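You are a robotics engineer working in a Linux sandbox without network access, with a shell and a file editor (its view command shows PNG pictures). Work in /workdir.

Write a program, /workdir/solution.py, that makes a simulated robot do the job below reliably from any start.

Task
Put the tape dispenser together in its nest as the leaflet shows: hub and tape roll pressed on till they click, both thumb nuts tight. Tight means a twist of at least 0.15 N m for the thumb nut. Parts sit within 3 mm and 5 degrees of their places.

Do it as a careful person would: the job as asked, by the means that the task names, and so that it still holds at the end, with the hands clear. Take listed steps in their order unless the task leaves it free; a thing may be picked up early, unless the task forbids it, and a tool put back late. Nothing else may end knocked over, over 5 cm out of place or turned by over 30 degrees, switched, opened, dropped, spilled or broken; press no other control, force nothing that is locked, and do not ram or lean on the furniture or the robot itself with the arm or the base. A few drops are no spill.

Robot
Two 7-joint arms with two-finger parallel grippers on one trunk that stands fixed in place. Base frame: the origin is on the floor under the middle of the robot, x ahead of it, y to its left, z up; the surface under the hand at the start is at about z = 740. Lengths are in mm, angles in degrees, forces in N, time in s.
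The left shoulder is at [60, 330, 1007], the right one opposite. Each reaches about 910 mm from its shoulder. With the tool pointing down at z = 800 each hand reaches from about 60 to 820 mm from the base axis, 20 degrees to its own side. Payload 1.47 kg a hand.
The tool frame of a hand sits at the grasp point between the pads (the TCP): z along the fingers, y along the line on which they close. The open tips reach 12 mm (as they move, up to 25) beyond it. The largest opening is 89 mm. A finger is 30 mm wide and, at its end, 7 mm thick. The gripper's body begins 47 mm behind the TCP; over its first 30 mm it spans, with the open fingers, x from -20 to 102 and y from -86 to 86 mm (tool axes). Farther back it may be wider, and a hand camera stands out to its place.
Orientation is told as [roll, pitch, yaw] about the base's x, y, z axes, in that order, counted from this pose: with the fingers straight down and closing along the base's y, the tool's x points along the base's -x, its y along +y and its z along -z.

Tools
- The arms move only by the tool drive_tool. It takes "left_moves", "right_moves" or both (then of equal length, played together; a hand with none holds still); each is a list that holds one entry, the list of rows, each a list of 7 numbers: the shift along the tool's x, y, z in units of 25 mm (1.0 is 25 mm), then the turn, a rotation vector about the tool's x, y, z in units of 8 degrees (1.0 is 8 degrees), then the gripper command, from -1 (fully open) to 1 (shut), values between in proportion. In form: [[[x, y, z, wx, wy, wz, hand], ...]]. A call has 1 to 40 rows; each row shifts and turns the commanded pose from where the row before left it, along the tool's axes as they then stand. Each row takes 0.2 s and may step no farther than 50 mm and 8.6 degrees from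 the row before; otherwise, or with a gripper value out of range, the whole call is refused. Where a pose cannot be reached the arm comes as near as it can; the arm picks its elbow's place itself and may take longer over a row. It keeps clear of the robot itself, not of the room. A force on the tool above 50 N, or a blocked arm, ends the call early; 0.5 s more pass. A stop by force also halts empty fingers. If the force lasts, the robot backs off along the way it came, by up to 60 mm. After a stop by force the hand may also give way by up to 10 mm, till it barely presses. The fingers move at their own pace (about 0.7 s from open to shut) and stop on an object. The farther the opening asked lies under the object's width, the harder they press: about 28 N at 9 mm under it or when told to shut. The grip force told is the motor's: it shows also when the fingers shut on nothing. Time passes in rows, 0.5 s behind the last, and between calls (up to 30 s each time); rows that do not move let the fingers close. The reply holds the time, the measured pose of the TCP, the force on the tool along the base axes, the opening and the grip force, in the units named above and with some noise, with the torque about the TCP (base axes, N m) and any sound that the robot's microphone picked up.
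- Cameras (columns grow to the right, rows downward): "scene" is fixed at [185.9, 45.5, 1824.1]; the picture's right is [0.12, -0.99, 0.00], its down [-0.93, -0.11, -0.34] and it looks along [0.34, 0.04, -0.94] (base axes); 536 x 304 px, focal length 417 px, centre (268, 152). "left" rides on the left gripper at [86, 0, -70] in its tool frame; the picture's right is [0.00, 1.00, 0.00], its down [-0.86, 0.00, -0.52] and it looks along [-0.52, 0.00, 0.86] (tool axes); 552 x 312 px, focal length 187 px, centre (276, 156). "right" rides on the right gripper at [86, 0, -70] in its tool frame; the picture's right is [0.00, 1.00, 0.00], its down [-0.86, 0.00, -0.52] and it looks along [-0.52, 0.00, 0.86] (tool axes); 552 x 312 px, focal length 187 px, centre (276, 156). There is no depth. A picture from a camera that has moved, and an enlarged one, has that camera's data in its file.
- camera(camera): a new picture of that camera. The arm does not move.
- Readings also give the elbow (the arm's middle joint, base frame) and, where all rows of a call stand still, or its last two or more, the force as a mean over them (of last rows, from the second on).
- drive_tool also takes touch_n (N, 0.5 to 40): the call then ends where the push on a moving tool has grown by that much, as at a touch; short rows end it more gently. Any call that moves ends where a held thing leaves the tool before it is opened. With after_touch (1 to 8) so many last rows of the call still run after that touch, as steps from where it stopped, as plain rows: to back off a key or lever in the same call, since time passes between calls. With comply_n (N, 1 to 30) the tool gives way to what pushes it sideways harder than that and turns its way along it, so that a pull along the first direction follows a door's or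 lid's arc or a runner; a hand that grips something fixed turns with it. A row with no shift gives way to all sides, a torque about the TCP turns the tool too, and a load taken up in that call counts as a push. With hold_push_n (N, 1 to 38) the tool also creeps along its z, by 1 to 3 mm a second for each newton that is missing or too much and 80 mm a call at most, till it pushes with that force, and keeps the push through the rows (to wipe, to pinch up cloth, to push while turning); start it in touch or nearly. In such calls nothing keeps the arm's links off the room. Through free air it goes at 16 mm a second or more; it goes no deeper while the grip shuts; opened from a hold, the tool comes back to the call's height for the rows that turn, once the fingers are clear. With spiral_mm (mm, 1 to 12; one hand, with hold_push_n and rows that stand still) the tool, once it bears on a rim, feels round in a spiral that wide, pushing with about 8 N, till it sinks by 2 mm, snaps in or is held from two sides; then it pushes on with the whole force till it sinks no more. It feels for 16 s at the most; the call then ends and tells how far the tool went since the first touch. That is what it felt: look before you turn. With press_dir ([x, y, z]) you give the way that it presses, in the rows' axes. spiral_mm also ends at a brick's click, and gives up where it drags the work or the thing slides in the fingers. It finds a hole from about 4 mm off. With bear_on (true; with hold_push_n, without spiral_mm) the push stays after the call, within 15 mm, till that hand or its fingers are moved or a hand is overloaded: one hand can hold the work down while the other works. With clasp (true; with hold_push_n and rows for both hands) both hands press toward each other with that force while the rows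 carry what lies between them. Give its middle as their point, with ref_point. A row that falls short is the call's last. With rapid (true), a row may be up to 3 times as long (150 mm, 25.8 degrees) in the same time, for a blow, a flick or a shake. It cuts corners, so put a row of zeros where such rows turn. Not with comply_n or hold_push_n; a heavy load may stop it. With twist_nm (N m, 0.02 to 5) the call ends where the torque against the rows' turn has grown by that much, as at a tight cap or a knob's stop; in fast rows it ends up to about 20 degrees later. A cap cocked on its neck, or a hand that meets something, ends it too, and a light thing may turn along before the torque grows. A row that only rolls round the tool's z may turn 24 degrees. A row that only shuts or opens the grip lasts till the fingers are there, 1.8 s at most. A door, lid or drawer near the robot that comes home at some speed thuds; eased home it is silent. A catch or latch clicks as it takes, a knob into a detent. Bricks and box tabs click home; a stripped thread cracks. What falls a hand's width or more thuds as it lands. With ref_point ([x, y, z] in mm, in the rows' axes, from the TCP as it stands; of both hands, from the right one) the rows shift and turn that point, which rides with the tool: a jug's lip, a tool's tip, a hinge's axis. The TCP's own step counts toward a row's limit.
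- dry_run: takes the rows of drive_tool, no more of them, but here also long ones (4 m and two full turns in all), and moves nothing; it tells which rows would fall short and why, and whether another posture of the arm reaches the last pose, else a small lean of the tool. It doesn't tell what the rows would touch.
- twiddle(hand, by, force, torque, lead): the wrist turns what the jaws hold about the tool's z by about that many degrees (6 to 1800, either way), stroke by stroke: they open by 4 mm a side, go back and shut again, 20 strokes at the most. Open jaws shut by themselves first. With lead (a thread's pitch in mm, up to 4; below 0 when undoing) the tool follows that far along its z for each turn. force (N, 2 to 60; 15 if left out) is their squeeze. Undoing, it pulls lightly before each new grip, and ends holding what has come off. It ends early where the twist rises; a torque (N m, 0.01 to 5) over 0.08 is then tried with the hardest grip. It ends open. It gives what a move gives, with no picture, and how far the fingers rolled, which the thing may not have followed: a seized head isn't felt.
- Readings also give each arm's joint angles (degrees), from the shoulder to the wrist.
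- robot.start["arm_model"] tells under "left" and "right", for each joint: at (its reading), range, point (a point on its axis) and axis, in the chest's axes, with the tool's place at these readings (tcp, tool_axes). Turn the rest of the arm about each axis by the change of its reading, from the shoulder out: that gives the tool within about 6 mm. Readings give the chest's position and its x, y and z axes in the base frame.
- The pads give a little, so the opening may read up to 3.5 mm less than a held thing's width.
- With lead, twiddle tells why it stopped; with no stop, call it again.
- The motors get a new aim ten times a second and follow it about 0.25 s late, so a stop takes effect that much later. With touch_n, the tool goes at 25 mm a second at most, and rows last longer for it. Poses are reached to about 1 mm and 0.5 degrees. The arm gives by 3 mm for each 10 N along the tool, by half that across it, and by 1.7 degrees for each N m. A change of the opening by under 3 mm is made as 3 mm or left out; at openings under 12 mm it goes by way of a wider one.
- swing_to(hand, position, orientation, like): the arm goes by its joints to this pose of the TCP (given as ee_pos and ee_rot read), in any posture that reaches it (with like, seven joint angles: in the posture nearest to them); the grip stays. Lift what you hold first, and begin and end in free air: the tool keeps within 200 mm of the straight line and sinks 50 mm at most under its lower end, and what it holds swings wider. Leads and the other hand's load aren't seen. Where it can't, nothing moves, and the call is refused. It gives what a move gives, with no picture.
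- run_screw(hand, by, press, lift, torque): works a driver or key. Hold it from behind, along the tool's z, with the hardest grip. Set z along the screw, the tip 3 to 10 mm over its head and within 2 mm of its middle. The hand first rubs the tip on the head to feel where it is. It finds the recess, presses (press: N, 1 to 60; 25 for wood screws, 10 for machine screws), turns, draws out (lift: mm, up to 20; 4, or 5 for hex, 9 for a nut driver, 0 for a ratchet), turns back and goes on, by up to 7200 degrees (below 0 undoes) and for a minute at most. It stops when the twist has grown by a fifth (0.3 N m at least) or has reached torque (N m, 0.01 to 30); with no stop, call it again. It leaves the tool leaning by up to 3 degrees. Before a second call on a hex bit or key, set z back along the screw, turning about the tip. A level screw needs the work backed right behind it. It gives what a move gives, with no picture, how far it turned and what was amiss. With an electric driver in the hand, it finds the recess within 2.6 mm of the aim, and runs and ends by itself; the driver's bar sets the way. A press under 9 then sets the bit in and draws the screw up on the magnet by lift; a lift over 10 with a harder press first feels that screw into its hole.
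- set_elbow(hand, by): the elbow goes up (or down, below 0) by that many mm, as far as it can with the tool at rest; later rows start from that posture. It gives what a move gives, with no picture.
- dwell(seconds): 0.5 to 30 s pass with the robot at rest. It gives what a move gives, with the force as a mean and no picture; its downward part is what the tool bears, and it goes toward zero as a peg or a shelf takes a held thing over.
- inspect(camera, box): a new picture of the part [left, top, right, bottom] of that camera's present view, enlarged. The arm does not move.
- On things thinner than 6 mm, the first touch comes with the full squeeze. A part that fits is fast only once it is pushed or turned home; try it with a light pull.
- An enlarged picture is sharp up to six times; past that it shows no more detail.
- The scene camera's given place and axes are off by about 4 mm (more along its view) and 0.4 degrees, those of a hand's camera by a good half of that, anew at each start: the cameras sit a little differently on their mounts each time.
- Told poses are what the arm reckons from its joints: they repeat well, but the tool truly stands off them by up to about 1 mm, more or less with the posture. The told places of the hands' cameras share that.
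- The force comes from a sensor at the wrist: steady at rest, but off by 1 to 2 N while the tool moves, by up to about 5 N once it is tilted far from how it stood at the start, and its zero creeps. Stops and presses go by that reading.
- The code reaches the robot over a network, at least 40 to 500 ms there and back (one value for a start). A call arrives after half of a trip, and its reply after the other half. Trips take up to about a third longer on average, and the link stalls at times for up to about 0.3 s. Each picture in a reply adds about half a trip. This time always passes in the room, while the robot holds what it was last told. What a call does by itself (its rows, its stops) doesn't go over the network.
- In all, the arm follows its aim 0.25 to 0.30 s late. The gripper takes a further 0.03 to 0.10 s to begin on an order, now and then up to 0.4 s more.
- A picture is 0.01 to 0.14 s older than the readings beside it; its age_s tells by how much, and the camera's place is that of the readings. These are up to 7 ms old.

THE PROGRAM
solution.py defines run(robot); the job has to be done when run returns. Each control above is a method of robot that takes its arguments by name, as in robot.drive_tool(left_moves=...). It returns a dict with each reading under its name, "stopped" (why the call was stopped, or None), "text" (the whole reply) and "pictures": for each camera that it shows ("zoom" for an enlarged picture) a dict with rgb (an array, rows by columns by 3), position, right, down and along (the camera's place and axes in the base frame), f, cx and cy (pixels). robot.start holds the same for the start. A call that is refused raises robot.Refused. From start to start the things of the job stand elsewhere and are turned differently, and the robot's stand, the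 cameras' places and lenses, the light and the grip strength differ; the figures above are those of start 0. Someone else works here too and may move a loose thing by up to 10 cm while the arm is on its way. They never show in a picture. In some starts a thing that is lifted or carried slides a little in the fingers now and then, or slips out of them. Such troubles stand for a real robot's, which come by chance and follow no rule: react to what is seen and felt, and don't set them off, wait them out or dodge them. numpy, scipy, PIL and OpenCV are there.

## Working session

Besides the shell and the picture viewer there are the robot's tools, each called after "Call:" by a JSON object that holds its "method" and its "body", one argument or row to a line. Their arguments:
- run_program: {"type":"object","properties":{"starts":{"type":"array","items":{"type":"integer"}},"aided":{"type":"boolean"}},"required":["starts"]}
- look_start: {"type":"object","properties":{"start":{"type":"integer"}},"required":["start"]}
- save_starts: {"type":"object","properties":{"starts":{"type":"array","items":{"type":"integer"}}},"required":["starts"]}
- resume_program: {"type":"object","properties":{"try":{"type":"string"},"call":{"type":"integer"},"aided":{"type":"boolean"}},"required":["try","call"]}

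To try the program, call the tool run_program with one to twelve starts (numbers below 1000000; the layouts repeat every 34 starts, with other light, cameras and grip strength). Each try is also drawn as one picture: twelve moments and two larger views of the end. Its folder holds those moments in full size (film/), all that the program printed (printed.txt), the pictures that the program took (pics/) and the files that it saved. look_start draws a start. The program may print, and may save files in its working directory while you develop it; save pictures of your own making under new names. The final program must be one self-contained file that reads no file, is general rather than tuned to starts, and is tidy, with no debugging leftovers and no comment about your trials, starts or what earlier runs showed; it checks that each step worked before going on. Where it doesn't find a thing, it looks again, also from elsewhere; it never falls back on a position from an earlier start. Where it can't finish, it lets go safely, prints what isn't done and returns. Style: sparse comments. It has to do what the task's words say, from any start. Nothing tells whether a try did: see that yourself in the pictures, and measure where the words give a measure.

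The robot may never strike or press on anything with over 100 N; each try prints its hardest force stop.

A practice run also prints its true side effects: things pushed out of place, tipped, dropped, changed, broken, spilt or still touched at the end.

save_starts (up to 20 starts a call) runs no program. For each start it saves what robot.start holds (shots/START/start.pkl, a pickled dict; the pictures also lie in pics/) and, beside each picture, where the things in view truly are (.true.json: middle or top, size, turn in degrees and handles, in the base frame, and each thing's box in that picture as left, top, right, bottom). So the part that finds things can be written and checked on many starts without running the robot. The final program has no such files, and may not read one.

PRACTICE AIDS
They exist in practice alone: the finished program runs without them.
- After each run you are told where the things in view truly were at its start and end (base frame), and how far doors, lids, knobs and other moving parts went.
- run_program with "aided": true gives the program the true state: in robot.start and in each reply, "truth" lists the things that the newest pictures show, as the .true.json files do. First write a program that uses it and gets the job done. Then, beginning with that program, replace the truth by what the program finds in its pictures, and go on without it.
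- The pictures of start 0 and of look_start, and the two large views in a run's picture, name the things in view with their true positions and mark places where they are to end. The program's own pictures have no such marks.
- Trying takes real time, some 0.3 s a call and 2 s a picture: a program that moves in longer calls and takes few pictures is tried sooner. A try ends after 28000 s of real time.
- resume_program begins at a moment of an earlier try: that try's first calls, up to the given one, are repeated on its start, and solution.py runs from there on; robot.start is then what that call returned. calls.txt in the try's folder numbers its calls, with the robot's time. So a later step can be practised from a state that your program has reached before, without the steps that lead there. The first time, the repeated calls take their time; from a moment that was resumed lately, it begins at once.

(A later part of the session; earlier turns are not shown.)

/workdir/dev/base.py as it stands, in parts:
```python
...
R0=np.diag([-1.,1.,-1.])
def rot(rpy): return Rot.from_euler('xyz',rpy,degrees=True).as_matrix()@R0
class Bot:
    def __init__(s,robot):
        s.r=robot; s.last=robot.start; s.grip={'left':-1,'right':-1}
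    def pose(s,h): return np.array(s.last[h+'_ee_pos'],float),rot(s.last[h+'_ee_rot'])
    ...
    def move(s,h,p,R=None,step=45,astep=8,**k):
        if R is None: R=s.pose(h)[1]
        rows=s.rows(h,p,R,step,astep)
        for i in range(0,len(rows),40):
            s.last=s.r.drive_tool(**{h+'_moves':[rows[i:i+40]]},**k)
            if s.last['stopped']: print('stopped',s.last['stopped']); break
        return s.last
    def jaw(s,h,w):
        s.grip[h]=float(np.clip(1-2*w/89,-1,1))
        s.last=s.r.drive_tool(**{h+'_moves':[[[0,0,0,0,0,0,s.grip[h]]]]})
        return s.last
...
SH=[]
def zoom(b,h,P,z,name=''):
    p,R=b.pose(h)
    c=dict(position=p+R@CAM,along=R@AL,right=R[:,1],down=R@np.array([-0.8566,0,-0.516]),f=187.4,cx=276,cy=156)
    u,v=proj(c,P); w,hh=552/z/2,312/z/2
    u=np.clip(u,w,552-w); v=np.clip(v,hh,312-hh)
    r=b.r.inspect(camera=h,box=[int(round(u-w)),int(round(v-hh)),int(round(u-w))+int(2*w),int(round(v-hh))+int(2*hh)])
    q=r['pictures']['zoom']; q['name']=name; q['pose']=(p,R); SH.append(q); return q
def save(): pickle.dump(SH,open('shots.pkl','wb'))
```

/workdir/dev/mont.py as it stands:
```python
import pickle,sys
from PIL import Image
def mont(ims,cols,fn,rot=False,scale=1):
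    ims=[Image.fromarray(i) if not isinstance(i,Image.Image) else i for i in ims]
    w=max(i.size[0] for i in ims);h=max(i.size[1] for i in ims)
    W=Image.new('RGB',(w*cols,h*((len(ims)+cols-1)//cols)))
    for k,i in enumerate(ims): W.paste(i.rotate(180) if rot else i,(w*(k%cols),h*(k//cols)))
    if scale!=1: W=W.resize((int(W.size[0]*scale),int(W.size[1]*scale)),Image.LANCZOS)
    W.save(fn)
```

View /workdir/dev/a.png

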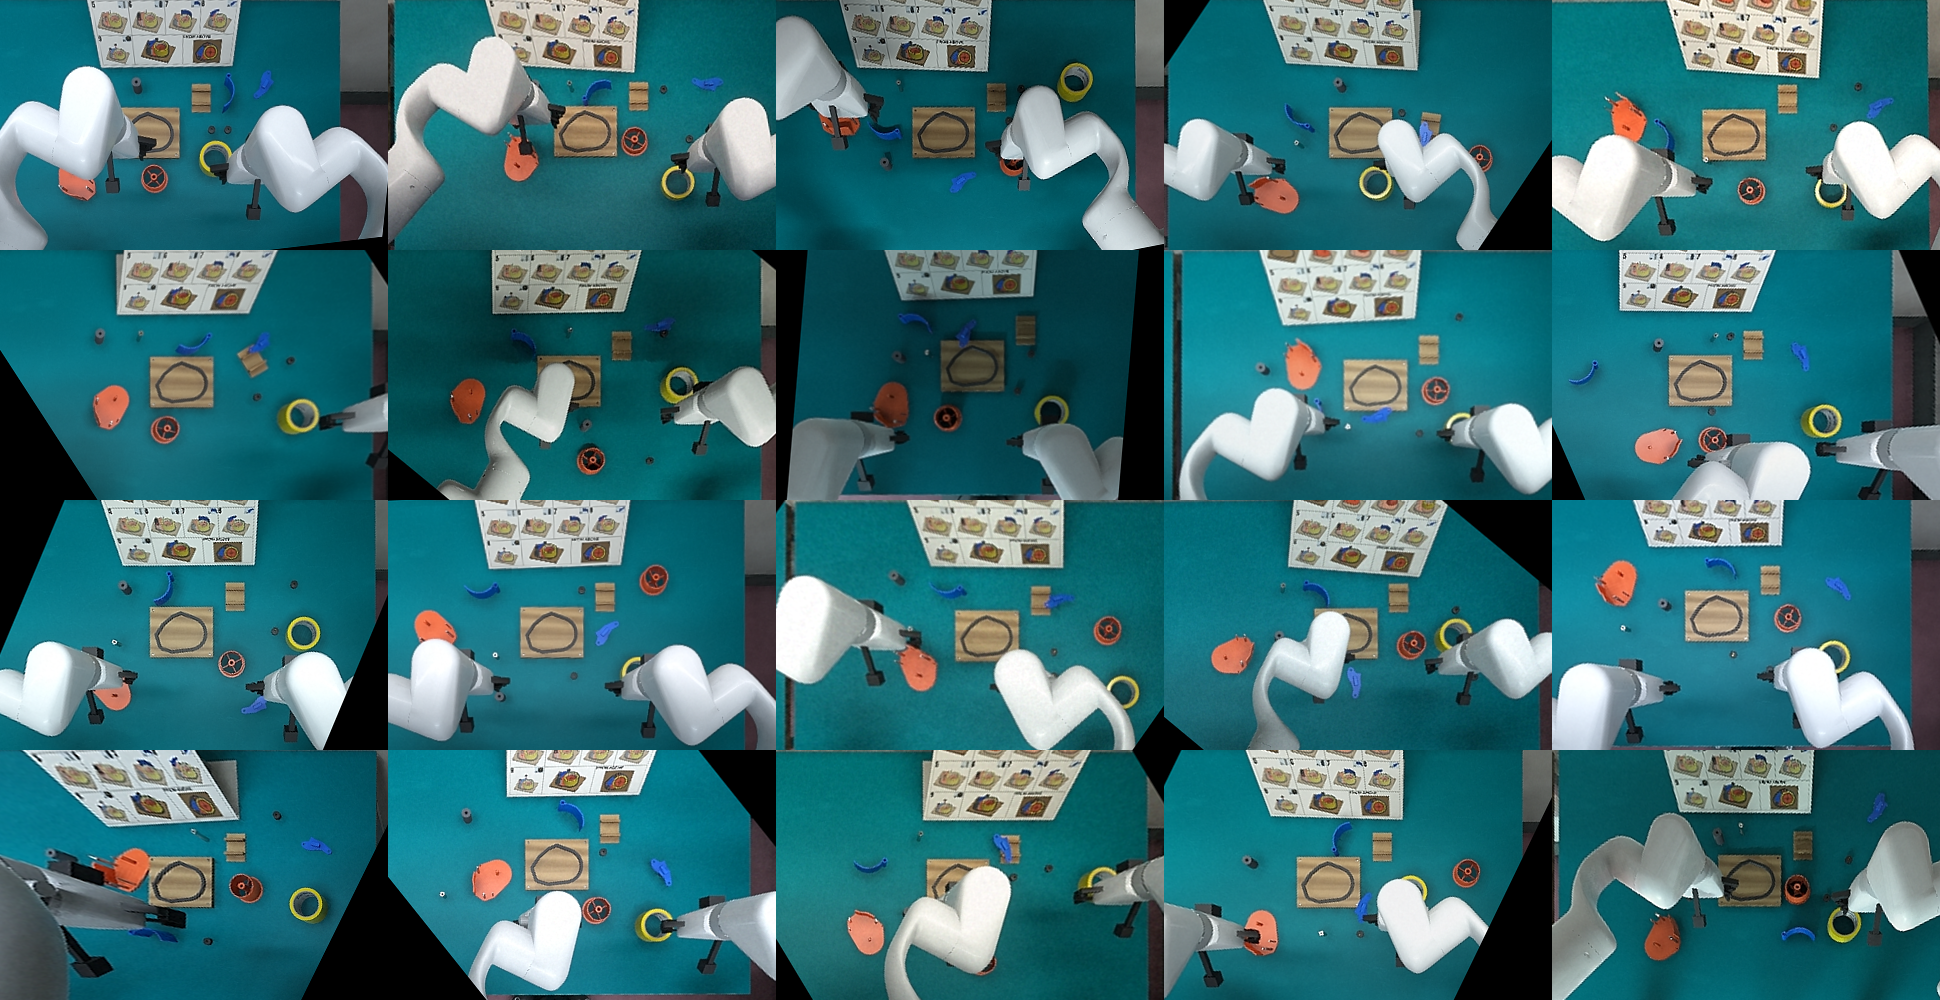

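```bash
cd /workdir; cat >> dev/base.py <<'E'
from scipy.optimize import least_squares
class Kin:
    def __init__(s,start,h):
        m=start['arm_model'][h]; s.at=np.array(m['at']); s.pt=np.array(m['point']); s.ax=np.array(m['axis']); s.rng=np.array(m['range'])
        s.tcp=np.array(m['tcp']); s.R=np.array(m['tool_axes']).T; s.ch=np.array(start['chest position'])
        s.sh=s.pt[0]+s.ch; s.sg=s.ax[0][2]
    def fk(s,q):
        p,R=s.tcp,s.R
        for j in range(6,-1,-1):
            Q=Rot.from_rotvec(s.ax[j]*np.radians(q[j]-s.at[j])).as_matrix()
            p=s.pt[j]+Q@(p-s.pt[j]); R=Q@R
        return p+s.ch,R
    def ik(s,p,R):
        az=np.degrees(np.arctan2(p[1]-s.sh[1],p[0]-s.sh[0])); cam=np.degrees(np.arctan2(R[1,0],R[0,0]))
        j7=(cam-az+180)%360-180
        f=lambda x:np.r_[x[:2],0,x[2:]]
        def e(x):
            a,B=s.fk(f(x)); return np.r_[a-p,300*Rot.from_matrix(B.T@R).as_rotvec()]
        r=least_squares(e,[az*s.sg,20,100,0,60,-j7*s.sg]); return f(r.x),np.linalg.norm(r.fun)
def rpy(R): return [float(x) for x in Rot.from_matrix(R@R0).as_euler('xyz',degrees=True)]
def swing(b,h,p,R):
    q,e=Kin(b.start0,h).ik(np.array(p,float),R)
    b.last=b.r.swing_to(hand=h,position=[float(x) for x in p],orientation=rpy(R),like=[float(x) for x in q])
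    return q
def st(b,h,tag=''):
    l=b.last; print(tag,'t',l['t'],l[h+'_ee_pos'],l[h+'_ee_rot'],'q',l[h+'_joint angles'],'F',l[h+'_contact_force'],'gap',l[h+'_finger_gap'],l['stopped'])
E
sed -i "s/s.r=robot; s.last=robot.start;/s.r=robot; s.start0=robot.start; s.last=robot.start;/" dev/base.py
cd dev; python -c "
from base import *
d=pickle.load(open('../shots/4/start.pkl','rb'))
np.set_printoptions(precision=1,suppress=True)
for h in ('left','right'):
    k=Kin(d,h)
    print(k.fk(np.zeros(7)))
    for p,r in (([594,41,880],[0,0,180]),([594,41,880],[0,0,90]),([594,41,880],[0,0,0]),([731,35,790],[0,0,180]),([833,-421,770],[0,20,180]),([340,-218,770],[0,0,180]),([250,330,1000],[0,0,180])):
        print(h,p,r,k.ik(np.array(p,float),rot(r)))
k=Kin(d,'left'); print(k.fk([44.6, 30.5, -17.5, 94.3, 10.5, 56.8, -106.6])[0],k.fk([-5.7, 70.6, 41.6, 20.5, -35.1, 118.1, -171.2])[0])
print(np.linalg.norm(np.diff(k.pt,axis=0),axis=1))
"; cd ..
cat dev/base.py > solution.py; cat >> solution.py <<'E'
def run(robot):
    b=Bot(robot)
    T={t['name']:np.array(t['centre']) for t in robot.start['truth']}
    N=np.array([594,41,752.])
    b.move('right',[350,-400,1050])
    for h,sg in (('left',1),('right',-1)):
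        az=np.degrees(np.arctan2(41-330*sg,534))
        for z,js,zz in ((900,(-150,-90,-30,30,90,150),1.6),(830,(120,0,-120),1.0),(1000,(-90,90),2.5)):
            for j in js:
                swing(b,h,[594,41,z],rot([0,0,az+180+j])); st(b,h,'cal')
                zoom(b,h,N,zz,'nest '+h)
        for box in ([130,200,222,252],[330,200,422,252],[0,156,276,312],[276,156,552,312]):
            q=robot.inspect(camera=h,box=box)['pictures']['zoom']; q['name']='fing '+h; q['pose']=b.pose(h); SH.append(q)
        names=[('dispenser frame',2),('palm cover',3),('guide sleeve',6),('rubber roller',5)] if h=='left' else [('roll hub',3),('spare tape roll',2.5),('side plate',3),('thumb nut',6)]
        T['thumb nut']=np.array([616,-275,746.])
        for n,z in names:
            az=np.degrees(np.arctan2(T[n][1]-330*sg,T[n][0]-60))
            for j in (-135,-45,45,135):
                R=rot([0,0,az+180+j])
                if j==-135:
                    swing(b,h,[*T[n][:2],950],R); st(b,h,'sw')
                b.move(h,T[n]+[0,0,115]+R[:,0]*20,R); st(b,h,n); zoom(b,h,T[n],z,n)
            p,R=b.pose(h); b.move(h,[p[0],p[1],950])
        swing(b,h,[300,450*sg,1000],rot([0,0,180+sg*25])); st(b,h,'park')
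        for w in (70,50,30,15,0):
            b.jaw(h,w); st(b,h,'jaw %d'%w)
            q=robot.inspect(camera=h,box=[138,156,414,312])['pictures']['zoom']; q['name']='jaw '+h; q['gap']=b.last[h+'_finger_gap']; q['pose']=b.pose(h); SH.append(q)
    save()
E
```

```text
(array([ -41. ,  330. , 1889.2]), array([[-1., -0.,  0.],
       [ 0., -1.,  0.],
       [ 0.,  0.,  1.]]))
left [594, 41, 880] [0, 0, 180] (array([28.4, 31. ,  0. , 89.1, -0. , 60. , 28.4]), np.float64(2.9434236228297494e-13))
left [594, 41, 880] [0, 0, 90] (array([ 28.4,  31. ,   0. ,  89. ,  -0. ,  60. , -61.6]), np.float64(1.7632757631784463e-13))
left [594, 41, 880] [0, 0, 0] (array([  28.4,   31. ,    0. ,   89. ,   -0. ,   60. , -151.6]), np.float64(5.064374517717771e-13))
left [731, 35, 790] [0, 0, 180] (array([23.7, 77.3,  0. , 22.9, -0. , 79. , 23.7]), np.float64(6.690166140658875))
left [833, -421, 770] [0, 20, 180] (array([ 45.6,  85.1,   0. ,  22.6, -18. ,  38.4,  53.4]), np.float64(254.2339741300872))
left [340, -218, 770] [0, 0, 180] (array([62.9, 41.7,  0. , 90.7, -0. , 47.6, 62.9]), np.float64(2.3407192497298954e-13))
left [250, 330, 1000] [0, 0, 180] (array([ -0. , -61.7,   0. , 155.5,  -0. ,  86.2,  -0. ]), np.float64(1.295574209250218e-13))
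(array([ -41.2, -330. , 1889.2]), array([[-1., -0., -0.],
       [ 0., -1., -0.],
       [-0., -0.,  1.]]))
right [594, 41, 880] [0, 0, 180] (array([34.8, 40.4,  0. , 73.7,  0. , 65.9, 34.8]), np.float64(3.627209486375646e-13))
right [594, 41, 880] [0, 0, 90] (array([ 34.8,  40.4,   0. ,  73.7,   0. ,  65.9, 124.8]), np.float64(5.415359840431859e-13))
right [594, 41, 880] [0, 0, 0] (array([  34.8,   40.4,    0. ,   73.7,    0. ,   65.9, -145.2]), np.float64(1.6109646229664841e-13))
right [731, 35, 790] [0, 0, 180] (array([28.5, 77.8,  0. , 22.9,  0. , 75.7, 28.5]), np.float64(30.540295598332328))
right [833, -421, 770] [0, 20, 180] (array([-7.2, 65.3,  0. , 55. ,  3.8, 40. , -9.7]), np.float64(4.745151389583662e-13))
right [340, -218, 770] [0, 0, 180] (array([ 21.8,  -5.7,   0. , 163.3,  -0. ,  22.5,  21.8]), np.float64(7.135431375702178e-11))
right [250, 330, 1000] [0, 0, 180] (array([73.9, 58.4,  0. , 22.9,  0. , 98. , 73.9]), np.float64(5.577630651395565))
[572.5  31.6 863.5] [658.  314.5 893.7]
[  0.  293.   52.5 351.1   0.  123.2]
```

Call:
{"method": "run_program", "body": {
  "starts": [4],
  "aided": true
}}

```text
start 4: the program ran to its end; ended at 240 s after 155 calls; force stops 0; side effects: none; picture: runs/006_start4/film.png
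truly, at the start (base frame, mm): dispenser frame middle [642.0, 376.0, 776.0], turned -178.0 degrees; guide sleeve middle [508.0, 119.0, 765.0], turned -9.0 degrees; rubber roller middle [459.0, 166.0, 765.0], turned 176.0 degrees; palm cover middle [587.0, 254.0, 765.0], turned -156.0 degrees; side plate middle [681.0, -420.0, 746.0], turned -120.0 degrees; roll hub middle [417.0, -13.0, 759.0], turned 27.0 degrees; spare tape roll middle [410.0, -265.0, 764.0], turned 159.0 degrees; thumb nut middle [616.0, -275.0, 746.0], turned -68.0 degrees; thumb nut middle [745.0, -355.0, 746.0], turned -29.0 degrees
truly, at the end (base frame, mm): dispenser frame middle [642.0, 376.0, 776.0], turned -178.0 degrees; guide sleeve middle [508.0, 119.0, 765.0], turned -9.0 degrees; rubber roller middle [459.0, 166.0, 765.0], turned 176.0 degrees; palm cover middle [587.0, 254.0, 765.0], turned -156.0 degrees; side plate middle [681.0, -420.0, 746.0], turned -120.0 degrees; roll hub middle [417.0, -13.0, 759.0], turned 27.0 degrees; spare tape roll middle [410.0, -265.0, 764.0], turned 159.0 degrees; thumb nut middle [616.0, -275.0, 746.0], turned -68.0 degrees; thumb nut middle [745.0, -355.0, 746.0], turned -29.0 degrees
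e roll t 186.2 [421.3, -249.5, 878.4] [0.0, 0.3, -124.7] q [31.4, -12.5, -18.8, 145.3, -5.2, 46.4, -38.7] F [0.3, -0.2, -0.1] gap 88.9 None
spare tape roll t 189.7 [394.0, -253.4, 880.4] [-0.2, 0.1, -34.4] q [41.3, -19.4, -28.4, 149.6, -12.2, 48.5, -123.1] F [0.2, -0.6, -0.2] gap 88.9 None
sw t 197.2 [681.0, -420.2, 950.0] [0.1, 0.0, 36.7] q [-7.4, 32.6, -1.2, 74.9, 0.7, 72.6, 134.6] F [-0.1, -0.2, 0.0] gap 88.9 None
side plate t 198.6 [665.0, -431.9, 861.0] [0.0, 0.0, 36.8] q [-8.0, 33.6, -2.0, 88.2, 1.3, 58.3, 132.8] F [0.3, -0.1, 0.4] gap 88.9 None
side plate t 202.0 [693.9, -435.4, 861.7] [0.1, 0.2, 127.0] q [-19.7, 40.4, 14.6, 78.2, -10.9, 62.7, 49.6] F [0.3, 0.1, 0.2] gap 88.9 None
side plate t 205.4 [696.4, -408.4, 859.6] [-0.1, 0.0, -143.3] q [-27.3, 43.1, 29.3, 78.0, -21.6, 64.4, -32.0] F [-0.1, -0.2, -0.1] gap 88.9 None
side plate t 209.0 [669.0, -404.2, 861.7] [0.3, -0.2, -53.3] q [-42.1, 43.6, 48.0, 87.0, -34.5, 64.7, -113.8] F [0.3, -0.3, 0.0] gap 88.9 None
sw t 216.3 [615.5, -275.0, 950.0] [-0.1, -0.1, 50.6] q [3.8, 17.5, 2.1, 97.4, -0.7, 64.9, 135.5] F [-0.1, -0.3, -0.4] gap 88.9 None
thumb nut t 217.6 [603.5, -290.7, 861.4] [0.1, 0.1, 50.7] q [3.1, 20.9, 1.1, 107.8, -0.5, 51.3, 133.8] F [0.0, -0.2, 0.2] gap 88.9 None
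thumb nut t 221.0 [631.4, -287.4, 860.9] [0.1, 0.1, 140.7] q [-7.5, 26.5, 13.6, 100.3, -7.7, 54.1, 48.6] F [0.1, -0.1, 0.1] gap 88.9 None
thumb nut t 224.4 [629.1, -259.3, 860.7] [0.0, 0.0, -129.4] q [-17.0, 28.8, 28.2, 100.0, -16.1, 55.2, -33.1] F [0.3, 0.3, 0.0] gap 88.9 None
thumb nut t 227.8 [599.6, -262.9, 860.3] [0.2, -0.1, -39.0] q [-33.8, 28.4, 46.3, 107.5, -25.0, 54.5, -117.0] F [0.4, -0.7, 0.1] gap 88.9 None
park t 232.5 [299.8, -450.0, 1000.1] [0.0, 0.0, 155.0] q [-26.5, -42.4, -0.1, 147.1, -0.1, 75.3, -1.5] F [-0.2, -0.3, -0.1] gap 88.9 None
jaw 70 t 233.6 [299.9, -449.9, 1000.1] [0.1, 0.0, 155.0] q [-26.5, -42.4, 0.0, 147.1, -0.1, 75.3, -1.6] F [0.1, -0.3, -0.1] gap 70.0 None
jaw 50 t 235.2 [299.9, -449.9, 1000.1] [0.1, 0.0, 155.0] q [-26.5, -42.4, 0.0, 147.1, -0.1, 75.3, -1.6] F [0.0, -0.5, -0.1] gap 50.0 None
jaw 30 t 236.8 [299.9, -449.9, 1000.1] [0.1, 0.0, 155.0] q [-26.5, -42.4, 0.0, 147.1, -0.1, 75.3, -1.6] F [0.0, -0.3, -0.1] gap 30.1 None
jaw 15 t 238.2 [299.9, -449.9, 1000.1] [0.1, 0.0, 155.0] q [-26.5, -42.4, 0.0, 147.1, -0.1, 75.3, -1.6] F [0.1, -0.2, -0.2] gap 14.7 None
jaw 0 t 239.6 [299.9, -449.9, 1000.1] [0.1, 0.0, 155.0] q [-26.5, -42.3, 0.0, 147.1, -0.1, 75.3, -1.6] F [0.2, -0.2, 0.0] gap 0.0 None
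```

```bash
cd /workdir; head -38 runs/006_start4/printed.txt; cd dev;  python -c "
from mont import *
S=pickle.load(open('../runs/006_start4/shots.pkl','rb'))
print([(i,s['name']) for i,s in enumerate(S)])
L=[s['rgb'] for s in S]
mont(L[0:15]+L[31:36],4,'a.png',False,0.9)
mont(L[15:31],4,'b.png',False,0.9)
"
```

```text
cal t 3.3 [594.1, 41.2, 900.0] [0.1, 0.2, 1.4] q [28.1, 30.0, 0.4, 87.2, -0.2, 63.0, -150.1] F [0.2, 0.6, -0.3] gap 88.9 None
cal t 5.7 [593.9, 41.0, 900.0] [0.0, 0.0, 61.7] q [28.4, 29.8, 0.1, 87.5, 0.0, 62.7, -89.9] F [0.2, 0.3, -0.1] gap 88.9 None
cal t 8.1 [594.3, 41.2, 899.9] [0.0, 0.0, 121.6] q [28.3, 29.9, 0.1, 87.4, 0.0, 62.7, -30.0] F [-0.2, 0.6, 0.3] gap 88.9 None
cal t 10.5 [594.1, 41.1, 900.0] [0.1, 0.0, -178.3] q [29.0, 29.8, -0.7, 87.5, 0.5, 62.6, 29.8] F [-0.1, 0.2, 0.0] gap 88.9 None
cal t 12.8 [593.8, 40.8, 899.8] [0.1, -0.1, -118.5] q [29.7, 29.8, -1.7, 87.6, 1.0, 62.5, 89.3] F [-0.3, 0.0, 0.2] gap 88.9 None
cal t 15.2 [594.1, 40.9, 899.9] [0.1, -0.1, -58.4] q [30.5, 29.8, -2.6, 87.7, 1.4, 62.5, 149.2] F [0.0, 0.4, 0.3] gap 88.9 None
cal t 17.0 [593.7, 40.5, 829.5] [-0.2, 0.1, -88.4] q [28.6, 34.8, -0.1, 91.6, 0.0, 53.8, 120.1] F [-0.2, 0.3, 0.6] gap 88.9 None
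cal t 20.6 [594.1, 41.2, 829.6] [-0.2, 0.1, 151.6] q [27.1, 34.6, 1.6, 92.0, -1.4, 53.3, 0.9] F [0.5, -0.2, -0.2] gap 88.9 None
cal t 24.1 [594.1, 40.7, 829.9] [-0.2, 0.1, 31.7] q [28.5, 34.6, -0.1, 92.0, 0.3, 53.3, -120.0] F [0.1, 0.3, -0.2] gap 88.9 None
cal t 25.9 [594.2, 41.6, 1000.5] [0.0, 0.0, 61.8] q [29.3, 27.1, -1.3, 75.1, 0.6, 77.8, -90.1] F [0.2, 0.0, 0.3] gap 88.9 None
cal t 30.6 [594.0, 40.7, 1000.2] [0.2, -0.1, -118.4] q [29.2, 26.9, -1.1, 75.5, 0.6, 77.4, 89.7] F [0.0, 0.6, 0.1] gap 88.9 None
sw t 37.3 [642.1, 375.6, 949.9] [0.0, 0.0, 49.3] q [-5.9, 22.8, 1.7, 89.8, -0.6, 67.4, -134.8] F [0.3, 0.2, 0.3] gap 88.9 None
dispenser frame t 38.5 [628.9, 361.0, 892.8] [-0.1, -0.1, 49.9] q [-5.0, 22.9, 2.2, 99.3, -1.0, 57.6, -132.6] F [0.0, 0.0, 0.6] gap 88.9 None
dispenser frame t 41.9 [658.2, 363.5, 889.3] [0.2, 0.0, 139.3] q [7.1, 29.5, -12.9, 90.7, 7.4, 60.8, -48.5] F [0.1, 0.3, -0.1] gap 88.9 None
dispenser frame t 45.4 [653.8, 390.3, 890.1] [0.0, 0.1, -130.3] q [18.1, 31.6, -30.0, 91.1, 17.2, 61.9, 33.3] F [0.1, 0.0, 0.3] gap 88.9 None
dispenser frame t 49.0 [626.9, 389.5, 890.9] [-0.1, 0.1, -40.7] q [33.3, 31.8, -47.8, 98.0, 26.2, 62.1, 116.5] F [-0.3, 0.4, 0.3] gap 88.9 None
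sw t 56.4 [586.9, 254.3, 949.9] [0.1, 0.0, 37.0] q [10.2, 12.7, -2.2, 103.9, 0.4, 63.4, -135.1] F [0.0, -0.1, 0.4] gap 88.9 None
palm cover t 57.6 [570.9, 240.9, 880.5] [0.1, -0.1, 36.5] q [11.0, 14.7, -1.1, 113.2, 0.2, 52.1, -133.7] F [-0.2, -0.1, 0.8] gap 88.9 None
palm cover t 61.1 [599.2, 238.7, 880.7] [0.1, 0.1, 126.8] q [19.4, 20.0, -10.9, 106.2, 4.7, 54.3, -46.8] F [0.0, -0.1, 0.2] gap 88.9 None
palm cover t 64.6 [602.6, 265.7, 878.8] [0.3, 0.0, -143.2] q [27.5, 21.1, -23.2, 106.6, 10.3, 54.1, 36.4] F [-0.1, 0.1, 0.7] gap 88.9 None
palm cover t 68.0 [575.3, 270.6, 880.4] [0.2, 0.1, -52.9] q [40.4, 18.0, -36.5, 113.1, 13.0, 53.0, 124.5] F [-0.1, 0.0, 0.3] gap 88.9 None
sw t 75.4 [508.0, 119.3, 950.0] [0.2, 0.0, 19.7] q [28.2, 5.8, -3.1, 112.9, 0.2, 61.4, -135.2] F [-0.4, 0.4, 0.1] gap 88.9 None
guide sleeve t 76.5 [489.3, 111.8, 879.7] [-0.2, 0.1, 19.8] q [28.7, 8.3, -1.8, 122.2, 0.6, 49.5, -133.8] F [-0.2, 0.2, 0.6] gap 88.9 None
guide sleeve t 80.0 [515.0, 99.7, 880.0] [-0.1, 0.1, 109.8] q [34.3, 13.3, -7.8, 115.6, 2.3, 51.2, -45.0] F [0.1, -0.4, 0.4] gap 88.9 None
guide sleeve t 83.4 [526.1, 125.9, 880.1] [0.1, 0.0, -159.9] q [39.6, 13.5, -16.8, 115.7, 5.1, 51.3, 40.1] F [0.3, 0.3, 0.8] gap 88.9 None
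guide sleeve t 86.8 [502.0, 138.1, 880.5] [-0.1, 0.5, -70.4] q [47.2, 9.4, -24.4, 121.5, 4.7, 50.4, 129.8] F [0.4, 0.4, 0.6] gap 88.9 None
sw t 94.5 [458.9, 166.2, 950.5] [-0.2, 0.0, 22.6] q [23.5, -6.2, -1.3, 126.7, 0.0, 59.3, -135.2] F [0.4, 0.4, 0.6] gap 88.9 None
rubber roller t 95.7 [440.4, 158.1, 879.7] [0.3, 0.0, 22.6] q [24.3, -2.8, 0.1, 135.5, -0.2, 47.5, -132.9] F [0.4, 0.1, 0.4] gap 88.9 None
rubber roller t 99.1 [467.1, 147.7, 879.0] [0.3, 0.1, 112.6] q [23.2, 2.3, 0.9, 129.8, 0.3, 48.1, -43.6] F [-0.2, 0.3, 0.5] gap 88.9 None
rubber roller t 102.5 [477.1, 173.7, 879.9] [0.0, 0.1, -157.2] q [22.2, 2.0, -1.6, 130.0, -0.1, 48.0, 43.4] F [0.2, 0.2, 0.3] gap 88.9 None
rubber roller t 105.9 [451.5, 184.2, 880.8] [0.1, 0.1, -67.4] q [21.0, -3.0, -0.4, 135.6, -0.2, 47.4, 133.3] F [0.2, 0.0, 0.5] gap 88.9 None
park t 110.9 [299.9, 449.9, 999.8] [0.2, 0.1, -154.9] q [-26.3, -42.5, -0.4, 147.3, 0.0, 75.1, -1.4] F [-0.2, 0.1, 0.6] gap 88.9 None
jaw 70 t 112.2 [300.0, 449.8, 999.8] [0.2, 0.1, -154.8] q [-26.3, -42.5, -0.3, 147.2, 0.0, 75.1, -1.3] F [-0.2, 0.1, 0.7] gap 70.0 None
jaw 50 t 113.9 [300.0, 449.8, 999.8] [0.2, 0.1, -154.8] q [-26.3, -42.5, -0.3, 147.2, 0.0, 75.1, -1.3] F [-0.1, 0.1, 0.6] gap 50.0 None
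jaw 30 t 115.3 [300.0, 449.8, 999.8] [0.2, 0.1, -154.8] q [-26.3, -42.5, -0.3, 147.2, 0.0, 75.1, -1.3] F [-0.1, 0.1, 0.7] gap 30.1 None
jaw 15 t 116.7 [300.0, 449.8, 999.8] [0.2, 0.1, -154.8] q [-26.3, -42.5, -0.3, 147.2, 0.0, 75.1, -1.3] F [0.0, 0.3, 0.6] gap 14.7 None
jaw 0 t 118.2 [300.0, 449.8, 999.8] [0.2, 0.1, -154.8] q [-26.3, -42.5, -0.3, 147.2, 0.0, 75.1, -1.3] F [-0.3, 0.1, 0.6] gap 0.0 None
cal t 125.2 [594.0, 40.6, 900.3] [-0.1, -0.1, 64.8] q [35.3, 39.3, -0.7, 72.1, 0.4, 68.4, 149.7] F [0.1, -0.1, -0.1] gap 88.9 None
[(0, 'nest left'), (1, 'nest left'), (2, 'nest left'), (3, 'nest left'), (4, 'nest left'), (5, 'nest left'), (6, 'nest left'), (7, 'nest left'), (8, 'nest left'), (9, 'nest left'), (10, 'nest left'), (11, 'fing left'), (12, 'fing left'), (13, 'fing left'), (14, 'fing left'), (15, 'dispenser frame'), (16, 'dispenser frame'), (17, 'dispenser frame'), (18, 'dispenser frame'), (19, 'palm cover'), (20, 'palm cover'), (21, 'palm cover'), (22, 'palm cover'), (23, 'guide sleeve'), (24, 'guide sleeve'), (25, 'guide sleeve'), (26, 'guide sleeve'), (27, 'rubber roller'), (28, 'rubber roller'), (29, 'rubber roller'), (30, 'rubber roller'), (31, 'jaw left'), (32, 'jaw left'), (33, 'jaw left'), (34, 'jaw left'), (35, 'jaw left'), (36, 'nest right'), (37, 'nest right'), (38, 'nest right'), (39, 'nest right'), (40, 'nest right'), (41, 'nest right'), (42, 'nest right'), (43, 'nest right'), (44, 'nest right'), (45, 'nest right'), (46, 'nest right'), (47, 'fing right'), (48, 'fing right'), (49, 'fing right'), (50, 'fing right'), (51, 'roll hub'), (52, 'roll hub'), (53, 'roll hub'), (54, 'roll hub'), (55, 'spare tape roll'), (56, 'spare tape roll'), (57, 'spare tape roll'), (58, 'spare tape roll'), (59, 'side plate'), (60, 'side plate'), (61, 'side plate'), (62, 'side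 plate'), (63, 'thumb nut'), (64, 'thumb nut'), (65, 'thumb nut'), (66, 'thumb nut'), (67, 'jaw right'), (68, 'jaw right'), (69, 'jaw right'), (70, 'jaw right'), (71, 'jaw right')]
```

View /workdir/dev/a.png

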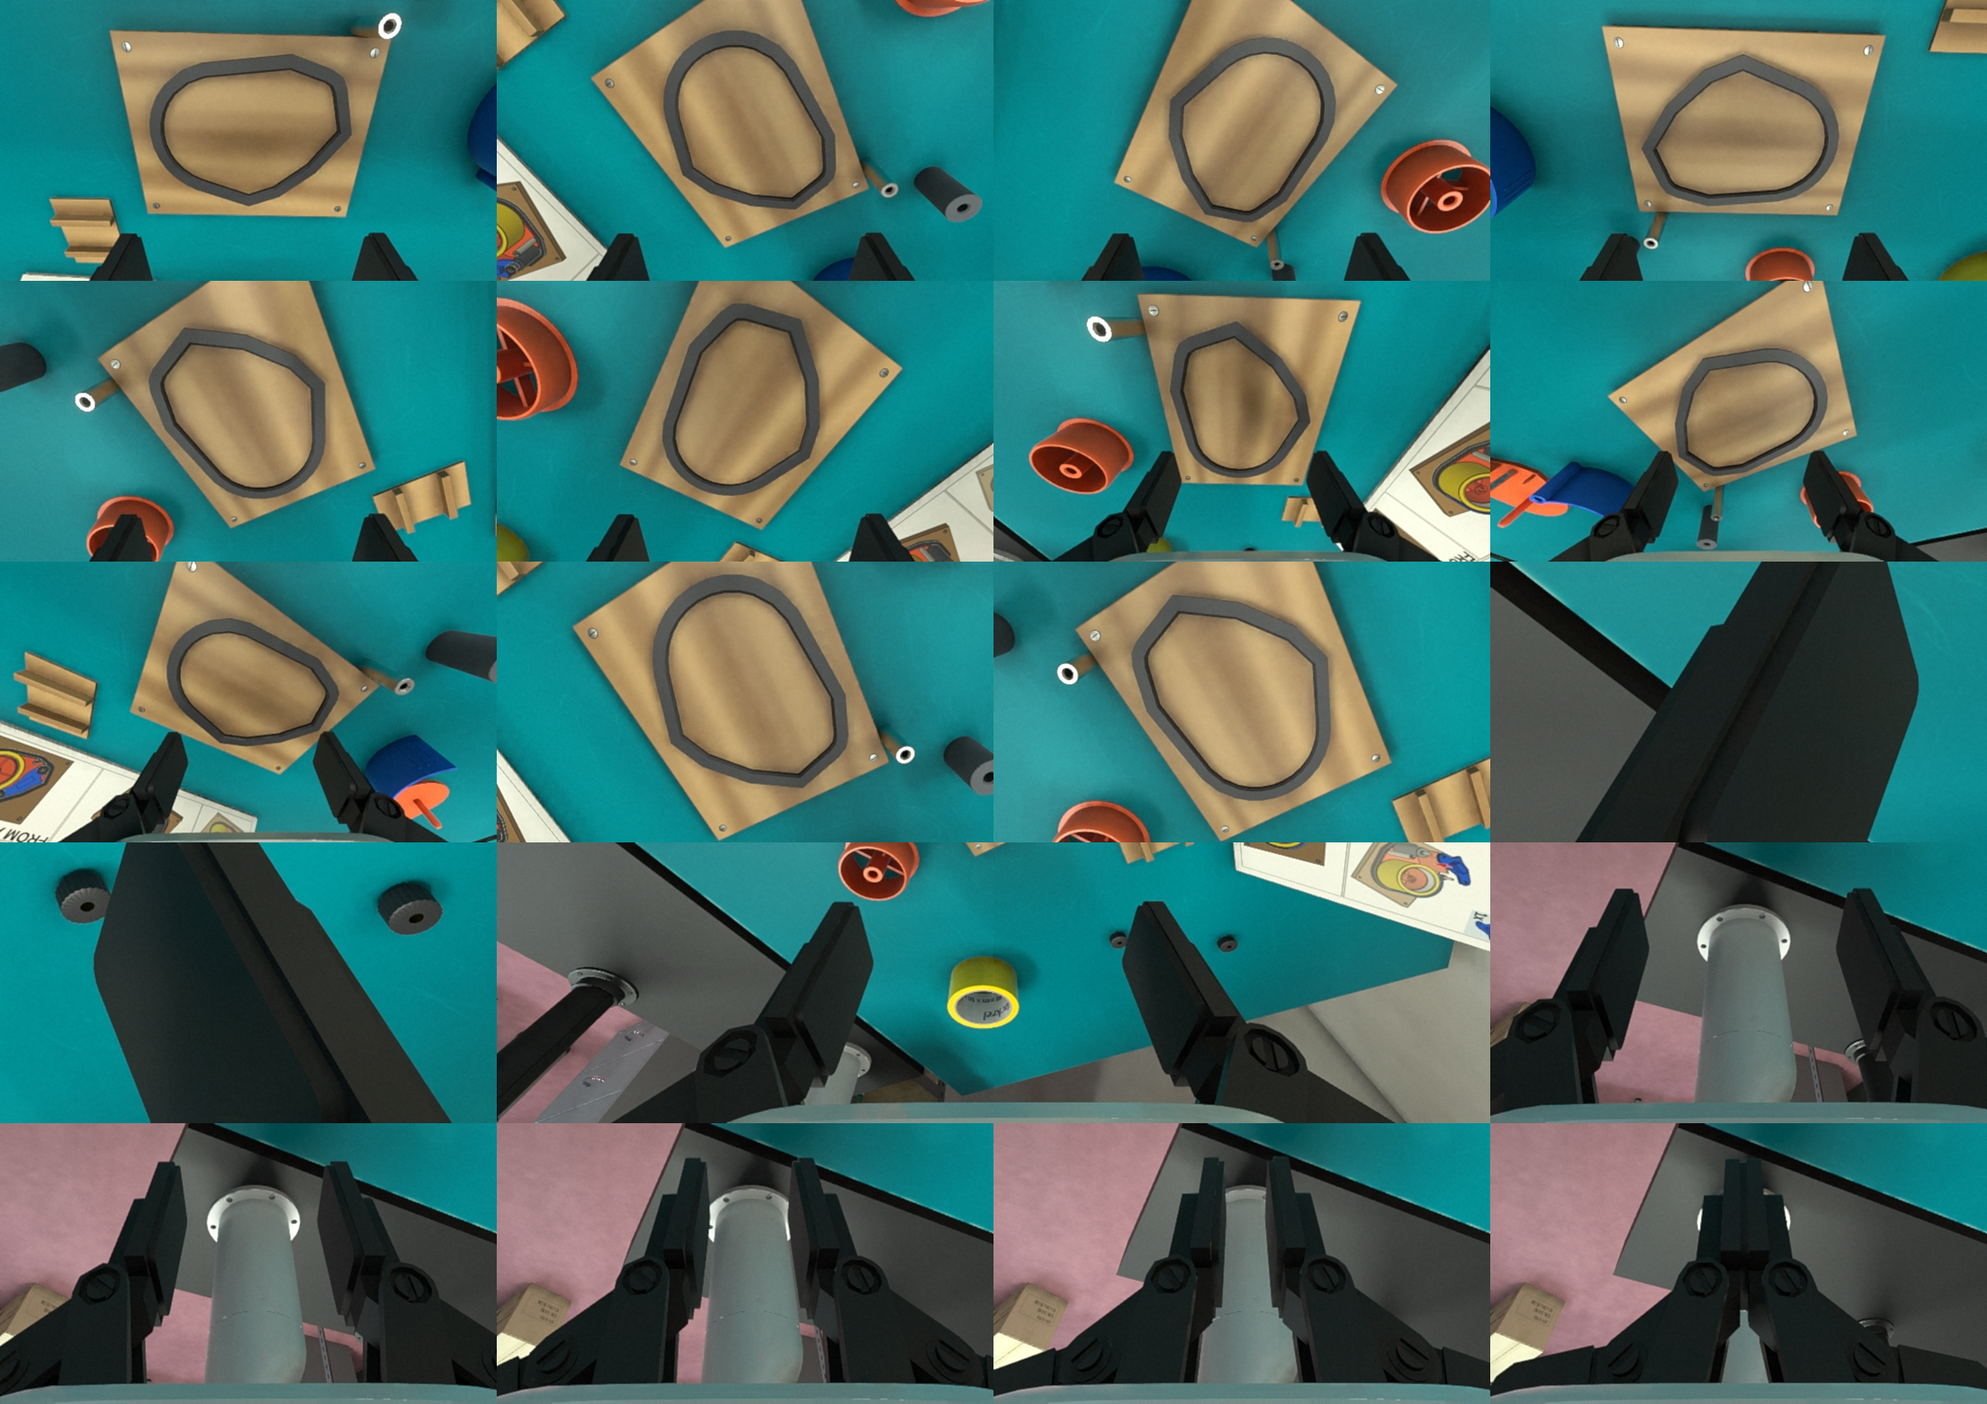

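```bash
mkdir -p /workdir/src; cd /workdir/src; cat > a_geo.py <<'E'
import cv2
import numpy as np
from scipy.optimize import least_squares
from scipy.spatial.transform import Rotation

UP = np.array([0.0, 0.0, 1.0])


# ---------------------------------------------------------------- geometry

def turn(vector):
    """Rotation matrix of a rotation vector in degrees."""
    return cv2.Rodrigues(np.radians(np.asarray(vector, float)))[0]


def turn_vector(R):
    return np.degrees(Rotation.from_matrix(R).as_rotvec())


def pose(p=(0, 0, 0), R=None):
    T = np.eye(4)
    T[:3, 3] = p
    if R is not None:
        T[:3, :3] = R
    return T


def flat_pose(x, y, z, yaw=0.0):
    return pose((x, y, z), turn((0, 0, yaw)))


def inv(T):
    return pose(-T[:3, :3].T @ T[:3, 3], T[:3, :3].T)


def apply(T, P):
    return np.asarray(P, float) @ T[:3, :3].T + T[:3, 3]


def small_move(x):
    return pose(x[:3], turn(x[3:6]))


def raised(T, dz):
    return pose((0, 0, dz)) @ T


def unit(v):
    return v / np.maximum(np.linalg.norm(v, axis=-1, keepdims=True), 1e-9)


def wrap(angle):
    return (angle + 180) % 360 - 180


def heading(v):
    return np.degrees(np.arctan2(v[1], v[0]))


def lean(T):
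    return np.degrees(np.arccos(np.clip(T[2, 2], -1, 1)))


def arc(r, a0, a1, n, at=(0, 0)):
    a = np.radians(np.linspace(a0, a1, n))
    return np.c_[at[0] + r * np.cos(a), at[1] + r * np.sin(a)]


def circle(r, at=(0, 0), n=32):
    return arc(r * (1 + 3.3 / n ** 2), 0, 360, n + 1, at)[:-1]


def box(x0, x1, y0, y1):
    return np.array([[x0, y0], [x1, y0], [x1, y1], [x0, y1]], float)


def grown(loop, by):
    d = unit(np.roll(loop, -1, 0) - loop)
    n = np.c_[d[:, 1], -d[:, 0]]
    m = np.roll(n, 1, 0)
    return loop + by * (n + m) / (1 + (n * m).sum(1))[:, None]


class Shape:
    """A union of upright prisms, each (bottom, top, outline, *holes), all loops counter-clockwise."""

    def __init__(self, *prisms):
        self.source = prisms
        self.prisms = []
        for z0, z1, outline, *holes in prisms:
            loops = [np.asarray(outline, float)] + [np.asarray(h, float)[::-1] for h in holes]
            a, b, before = (np.vstack([np.roll(loop, k, 0) for loop in loops]) for k in (0, -1, 1))
            self.prisms.append((z0, z1, a, b, before))
        self.corners = np.vstack([np.c_[p, np.full(len(p), z)] for z0, z1, a, b, _ in self.prisms
                                  for p, z in ((a, z0), (b, z0), (a, z1), (b, z1))])

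    def __add__(self, other):
        return Shape(*self.source, *other.source)

    def hit(self, eye, P, reach):
        """Whether the rays from eye to P, followed to `reach` times their length, meet the shape."""
        D = P - eye
        dz = np.where(np.abs(D[:, 2]) < 1e-9, 1e-9, D[:, 2])
        out = np.zeros(len(P), bool)
        for z0, z1, a, b, _ in self.prisms:
            ta, tb = (z0 - eye[2]) / dz, (z1 - eye[2]) / dz
            t0, t1 = np.maximum(np.minimum(ta, tb), 0), np.minimum(np.maximum(ta, tb), reach)
            k = np.flatnonzero((t1 > t0) & ~out)
            d = D[k, :2]
            across = np.c_[-d[:, 1], d[:, 0]]
            A, B = a - eye[:2], b - eye[:2]
            sa, sb = across @ A.T, across @ B.T
            i, j = np.nonzero((sa > 0) != (sb > 0))
            w = (sa[i, j] / (sa[i, j] - sb[i, j]))[:, None]
            t = ((A[j] * (1 - w) + B[j] * w) * d[i]).sum(1) / (d[i] ** 2).sum(1)
            early = np.bincount(i, t <= t0[k][i], len(k))
            within = np.bincount(i, (t > t0[k][i]) & (t < t1[k][i]), len(k))
            out[k] = (early % 2 == 1) | (within > 0)
        return out

    def outline(self, eye, step, with_index=False):
        """Points of the outline as seen from eye, and the outward direction at each."""
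        first, second, base = [], [], 0
        for z0, z1, a, b, before in self.prisms:
            n = len(a)
            to_eye = eye[:2] - a
            front, front_before = (to_eye[:, 0] * d[:, 1] > to_eye[:, 1] * d[:, 0] for d in (b - a, a - before))
            for keep, i, j in ((front != (eye[2] < z0), 0, 1), (front != (eye[2] > z1), 2, 3),
                               (front != front_before, 0, 2)):
                k = base + np.flatnonzero(keep)
                first.append(k + i * n)
                second.append(k + j * n)
            base += 4 * n
        i, j = np.concatenate(first), np.concatenate(second)
        length = np.linalg.norm(self.corners[j] - self.corners[i], axis=1)
        ends = np.cumsum(length)
        s = np.arange(step / 2, ends[-1], step)
        k = np.searchsorted(ends, s)
        i, j, t = i[k], j[k], (1 - (ends[k] - s) / length[k])[:, None]
        along = self.corners[j] - self.corners[i]
        P = self.corners[i] + t * along
        N = unit(np.cross(along, P - eye))
        N[self.hit(eye, P + 0.05 * N, 9)] *= -1
        keep = ~(self.hit(eye, P + 0.05 * N, 9) | self.hit(eye, P + 0.8 * N, 9))
        if with_index:
            return P[keep], N[keep], (i[keep], j[keep], t[keep])
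        return P[keep], N[keep]
E
cd ../dev; cat > ba.py <<'E'
import sys; sys.path.insert(0,'../src')
from a_geo import *
import pickle
from mont import mont
np.set_printoptions(precision=2,suppress=True,linewidth=160)
def camT(c): 
    R=np.array([c['right'],c['down'],c['along']]).T; u,_,v=np.linalg.svd(R)
    return pose(c['position'],u@v)
def pr(c,C,P):
    Q=apply(inv(C),P); return Q[...,:2]/Q[...,2:]*c['f']+[c['cx']-.5,c['cy']-.5]
def fingers(gap=89):
    return Shape(*[(-60,14,box(-17,17,*sorted((s*(gap/2-2),s*(gap/2+16))))) for s in (1,-1)],*[(-80,-15,box(-20,20,*sorted((s*(gap/2+2),s*90)))) for s in (1,-1)])
def measure(c,C,T,sh,win,step=2.0,mode='norm'):
    P,N,idx=sh.outline(apply(inv(T),C[:3,3]),step,True)
    W=apply(T,P); uv=pr(c,C,W); n=unit(pr(c,C,apply(T,P+0.1*N))-uv)
    tg=unit(pr(c,C,apply(T,P+0.1*unit(sh.corners[idx[1]]-sh.corners[idx[0]])))-uv); n=unit(n-tg*(n*tg).sum(1)[:,None])
    H=inv(pose(*c['pose'])); ok=~fingers().hit(apply(H,C[:3,3]),apply(H,W),1)
    h,w=c['rgb'].shape[:2]; ok&=(uv>win+2).all(1)&(uv<[w-win-3,h-win-3]).all(1)
    s=np.arange(-win-1,win+1.01,0.5); X=(uv[:,None]+s[None,:,None]*n[:,None]).astype(np.float32)
    im=cv2.GaussianBlur(c['rgb'].astype(np.float32),(0,0),0.6)
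    v=cv2.remap(im,X[...,0],X[...,1],cv2.INTER_CUBIC)
    g=np.linalg.norm(v[:,2:]-v[:,:-2],axis=2)
    k=np.argmax(g[:,1:-1],1)+1; r=np.arange(len(k)); a,b,cc=g[r,k-1],g[r,k],g[r,k+1]
    ok&=(b>=a)&(b>=cc)&(b>5)
    off=s[k+1]+0.25*(a-cc)/np.minimum(a-2*b+cc,-1e-6)
    return tuple(x[ok] for x in idx),(uv+off[:,None]*n)[ok],n[ok]
def ba(build,x0,views,wins,prior,step=2.0,scale=0.4):
    x=np.array(x0,float); x0=x.copy()
    for win in wins:
        shapes,cams=build(x)
        M=[[measure(c,C,T,sh,win,step) for T,sh in shapes] for c,C in zip(views,cams)]
        def res(x,split=False):
            shapes,cams=build(x); out=[]
            for c,C,m in zip(views,cams,M):
                o=[]
                for (T,sh),((i,j,t),uv,n) in zip(shapes,m):
                    o.append(((pr(c,C,apply(T,sh.corners[i]*(1-t)+sh.corners[j]*t))-uv)*n).sum(1))
                out.append(np.concatenate(o))
            if split: return out
            r=np.concatenate(out); sc=max(scale,win/5)
            return np.r_[np.sign(r)*np.sqrt(np.log1p((r/sc)**2))*sc,(x-x0)/prior]
        x=least_squares(res,x,max_nfev=15).x
    print('med',np.array([np.median(np.abs(r)) for r in res(x,True)]))
    return x
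def draw(c,C,shapes,k=2,step=1.5):
    im=cv2.resize(c['rgb'],None,fx=k,fy=k,interpolation=cv2.INTER_CUBIC)
    for T,sh in shapes:
        P,N=sh.outline(apply(inv(T),C[:3,3]),step)
        for u,v in (pr(c,C,apply(T,P))+.5)*k:
            if 0<=u<im.shape[1] and 0<=v<im.shape[0]: im[int(v),int(u)]=(255,255,255)
    return im
def fixed(c,d):
    C=camT(c)@small_move(d); return dict(c,position=C[:3,3],right=C[:3,0],down=C[:3,1],along=C[:3,2])
E
cat > t2.py <<'E'
from ba import *
S=pickle.load(open('../runs/006_start4/shots.pkl','rb'))
D={}
for h in ('left','right'):
    V=[s for s in S if s['name']=='nest '+h]
    def build(x):
        return [(flat_pose(*x[6:10]),Shape((-x[12],0,box(-x[10],x[10],-x[11],x[11]))))],[camT(c)@small_move(x[:6]) for c in V]
    x=ba(build,[0]*6+[594,41,752,-90,99,79.5,12],V,[8,4,2,2],np.full(13,10.))
    print(h,x); D[h]=x[:6]
    for c in V:
        def b2(y): return [(flat_pose(*x[6:10])@small_move(y),build(x)[0][0][1])],[camT(c)@small_move(x[:6])]
        print(ba(b2,[0]*6,[c],[2,2],np.full(6,10.)))
pickle.dump(D,open('cal4.pkl','wb'))
E
time python t2.py | paste - -
```

```text
Traceback (most recent call last):
  File "/workdir/dev/t2.py", line 8, in <module>
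    x=ba(build,[0]*6+[594,41,752,-90,99,79.5,12],V,[8,4,2,2],np.full(13,10.))
  File "/workdir/dev/ba.py", line 31, in ba
    M=[[measure(c,C,T,sh,win,step) for T,sh in shapes] for c,C in zip(views,cams)]
        ~~~~~~~^^^^^^^^^^^^^^^^^^^
  File "/workdir/dev/ba.py", line 21, in measure
    v=cv2.remap(im,X[...,0],X[...,1],cv2.INTER_CUBIC)
cv2.error: OpenCV(4.12.0) /io/opencv/modules/imgproc/src/imgwarp.cpp:1703: error: (-215:Assertion failed) !_map1.empty() in function 'remap'


real	0m0.888s
user	0m1.092s
sys	0m0.124s
```

```bash
cd /workdir/dev; cat > t3.py <<'E'
from ba import *
S=pickle.load(open('../runs/006_start4/shots.pkl','rb'))
c=S[0]; T=flat_pose(594,41,752,-90); sh=Shape((-12,0,box(-99,99,-79,79)))
eye=apply(inv(T),camT(c)[:3,3]); print(eye,T)
print(sh.hit(eye,np.array([[0,0,0.],[200,0,0],[0,200,0]]),9))
print(len(sh.outline(eye,2)[0]))
m=measure(c,camT(c),T,sh,8); print(len(m[1]))
E
python t3.py
```

```text
[  2.4 -85.7 218. ] [[  0.   1.   0. 594.]
 [ -1.   0.   0.  41.]
 [  0.   0.   1. 752.]
 [  0.   0.   0.   1.]]
[ True False False]
368
368
```

```bash
cd /workdir/dev; sed -i 's/x=least_squares(res,x,max_nfev=15).x/x=x+least_squares(lambda d:res(x+d),x*0,max_nfev=15).x/' ba.py; python t2.py 2>&1| paste - - | head -30; cat >> t3.py <<'E'
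for c in S[:11]:
    eye=apply(inv(T),camT(c)[:3,3]); print(eye,len(sh.outline(eye,2)[0]))
E
python t3.py
```

```text
Traceback (most recent call last):	  File "/workdir/dev/t2.py", line 8, in <module>
  File "/workdir/dev/ba.py", line 21, in measure	    v=cv2.remap(im,X[...,0],X[...,1],cv2.INTER_CUBIC)
cv2.error: OpenCV(4.12.0) /io/opencv/modules/imgproc/src/imgwarp.cpp:1703: error: (-215:Assertion failed) !_map1.empty() in function 'remap'	
[  2.4 -85.7 218. ] [[  0.   1.   0. 594.]
 [ -1.   0.   0.  41.]
 [  0.   0.   1. 752.]
 [  0.   0.   0.   1.]]
[ True False False]
368
368
[  2.4 -85.7 218. ] 368
[ 75.9 -40.7 217.9] 356
[ 73.   45.6 217.8] 356
[ -2.8  86.1 217.8] 368
[-75.6  40.5 217.6] 356
[-72.9 -45.4 217.5] 356
[-85.2  -2.7 147.5] 356
[ 40.8  75.9 147.7] 356
[ 45.7 -73.  147.8] 356
[ 75.6 -40.1 318. ] 356
[-75.9  40.6 318.1] 356
```

```bash
cd /workdir/dev; sed 's/^    print(.med.*/        print(x)/' ba.py > ba_dbg.py; sed 's/from ba /from ba_dbg /' t2.py | python - 2>&1 | head; rm ba_dbg.py
```

```text
[-10.54  -0.38   2.22  -0.04   3.26  -5.11 595.13  40.01 749.57 -83.91  99.76  79.8   -2.92]
Traceback (most recent call last):
  File "<stdin>", line 8, in <module>
  File "/workdir/dev/ba_dbg.py", line 31, in ba
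    M=[[measure(c,C,T,sh,win,step) for T,sh in shapes] for c,C in zip(views,cams)]
        ~~~~~~~^^^^^^^^^^^^^^^^^^^
  File "/workdir/dev/ba_dbg.py", line 21, in measure
    v=cv2.remap(im,X[...,0],X[...,1],cv2.INTER_CUBIC)
cv2.error: OpenCV(4.12.0) /io/opencv/modules/imgproc/src/imgwarp.cpp:1703: error: (-215:Assertion failed) !_map1.empty() in function 'remap'
```

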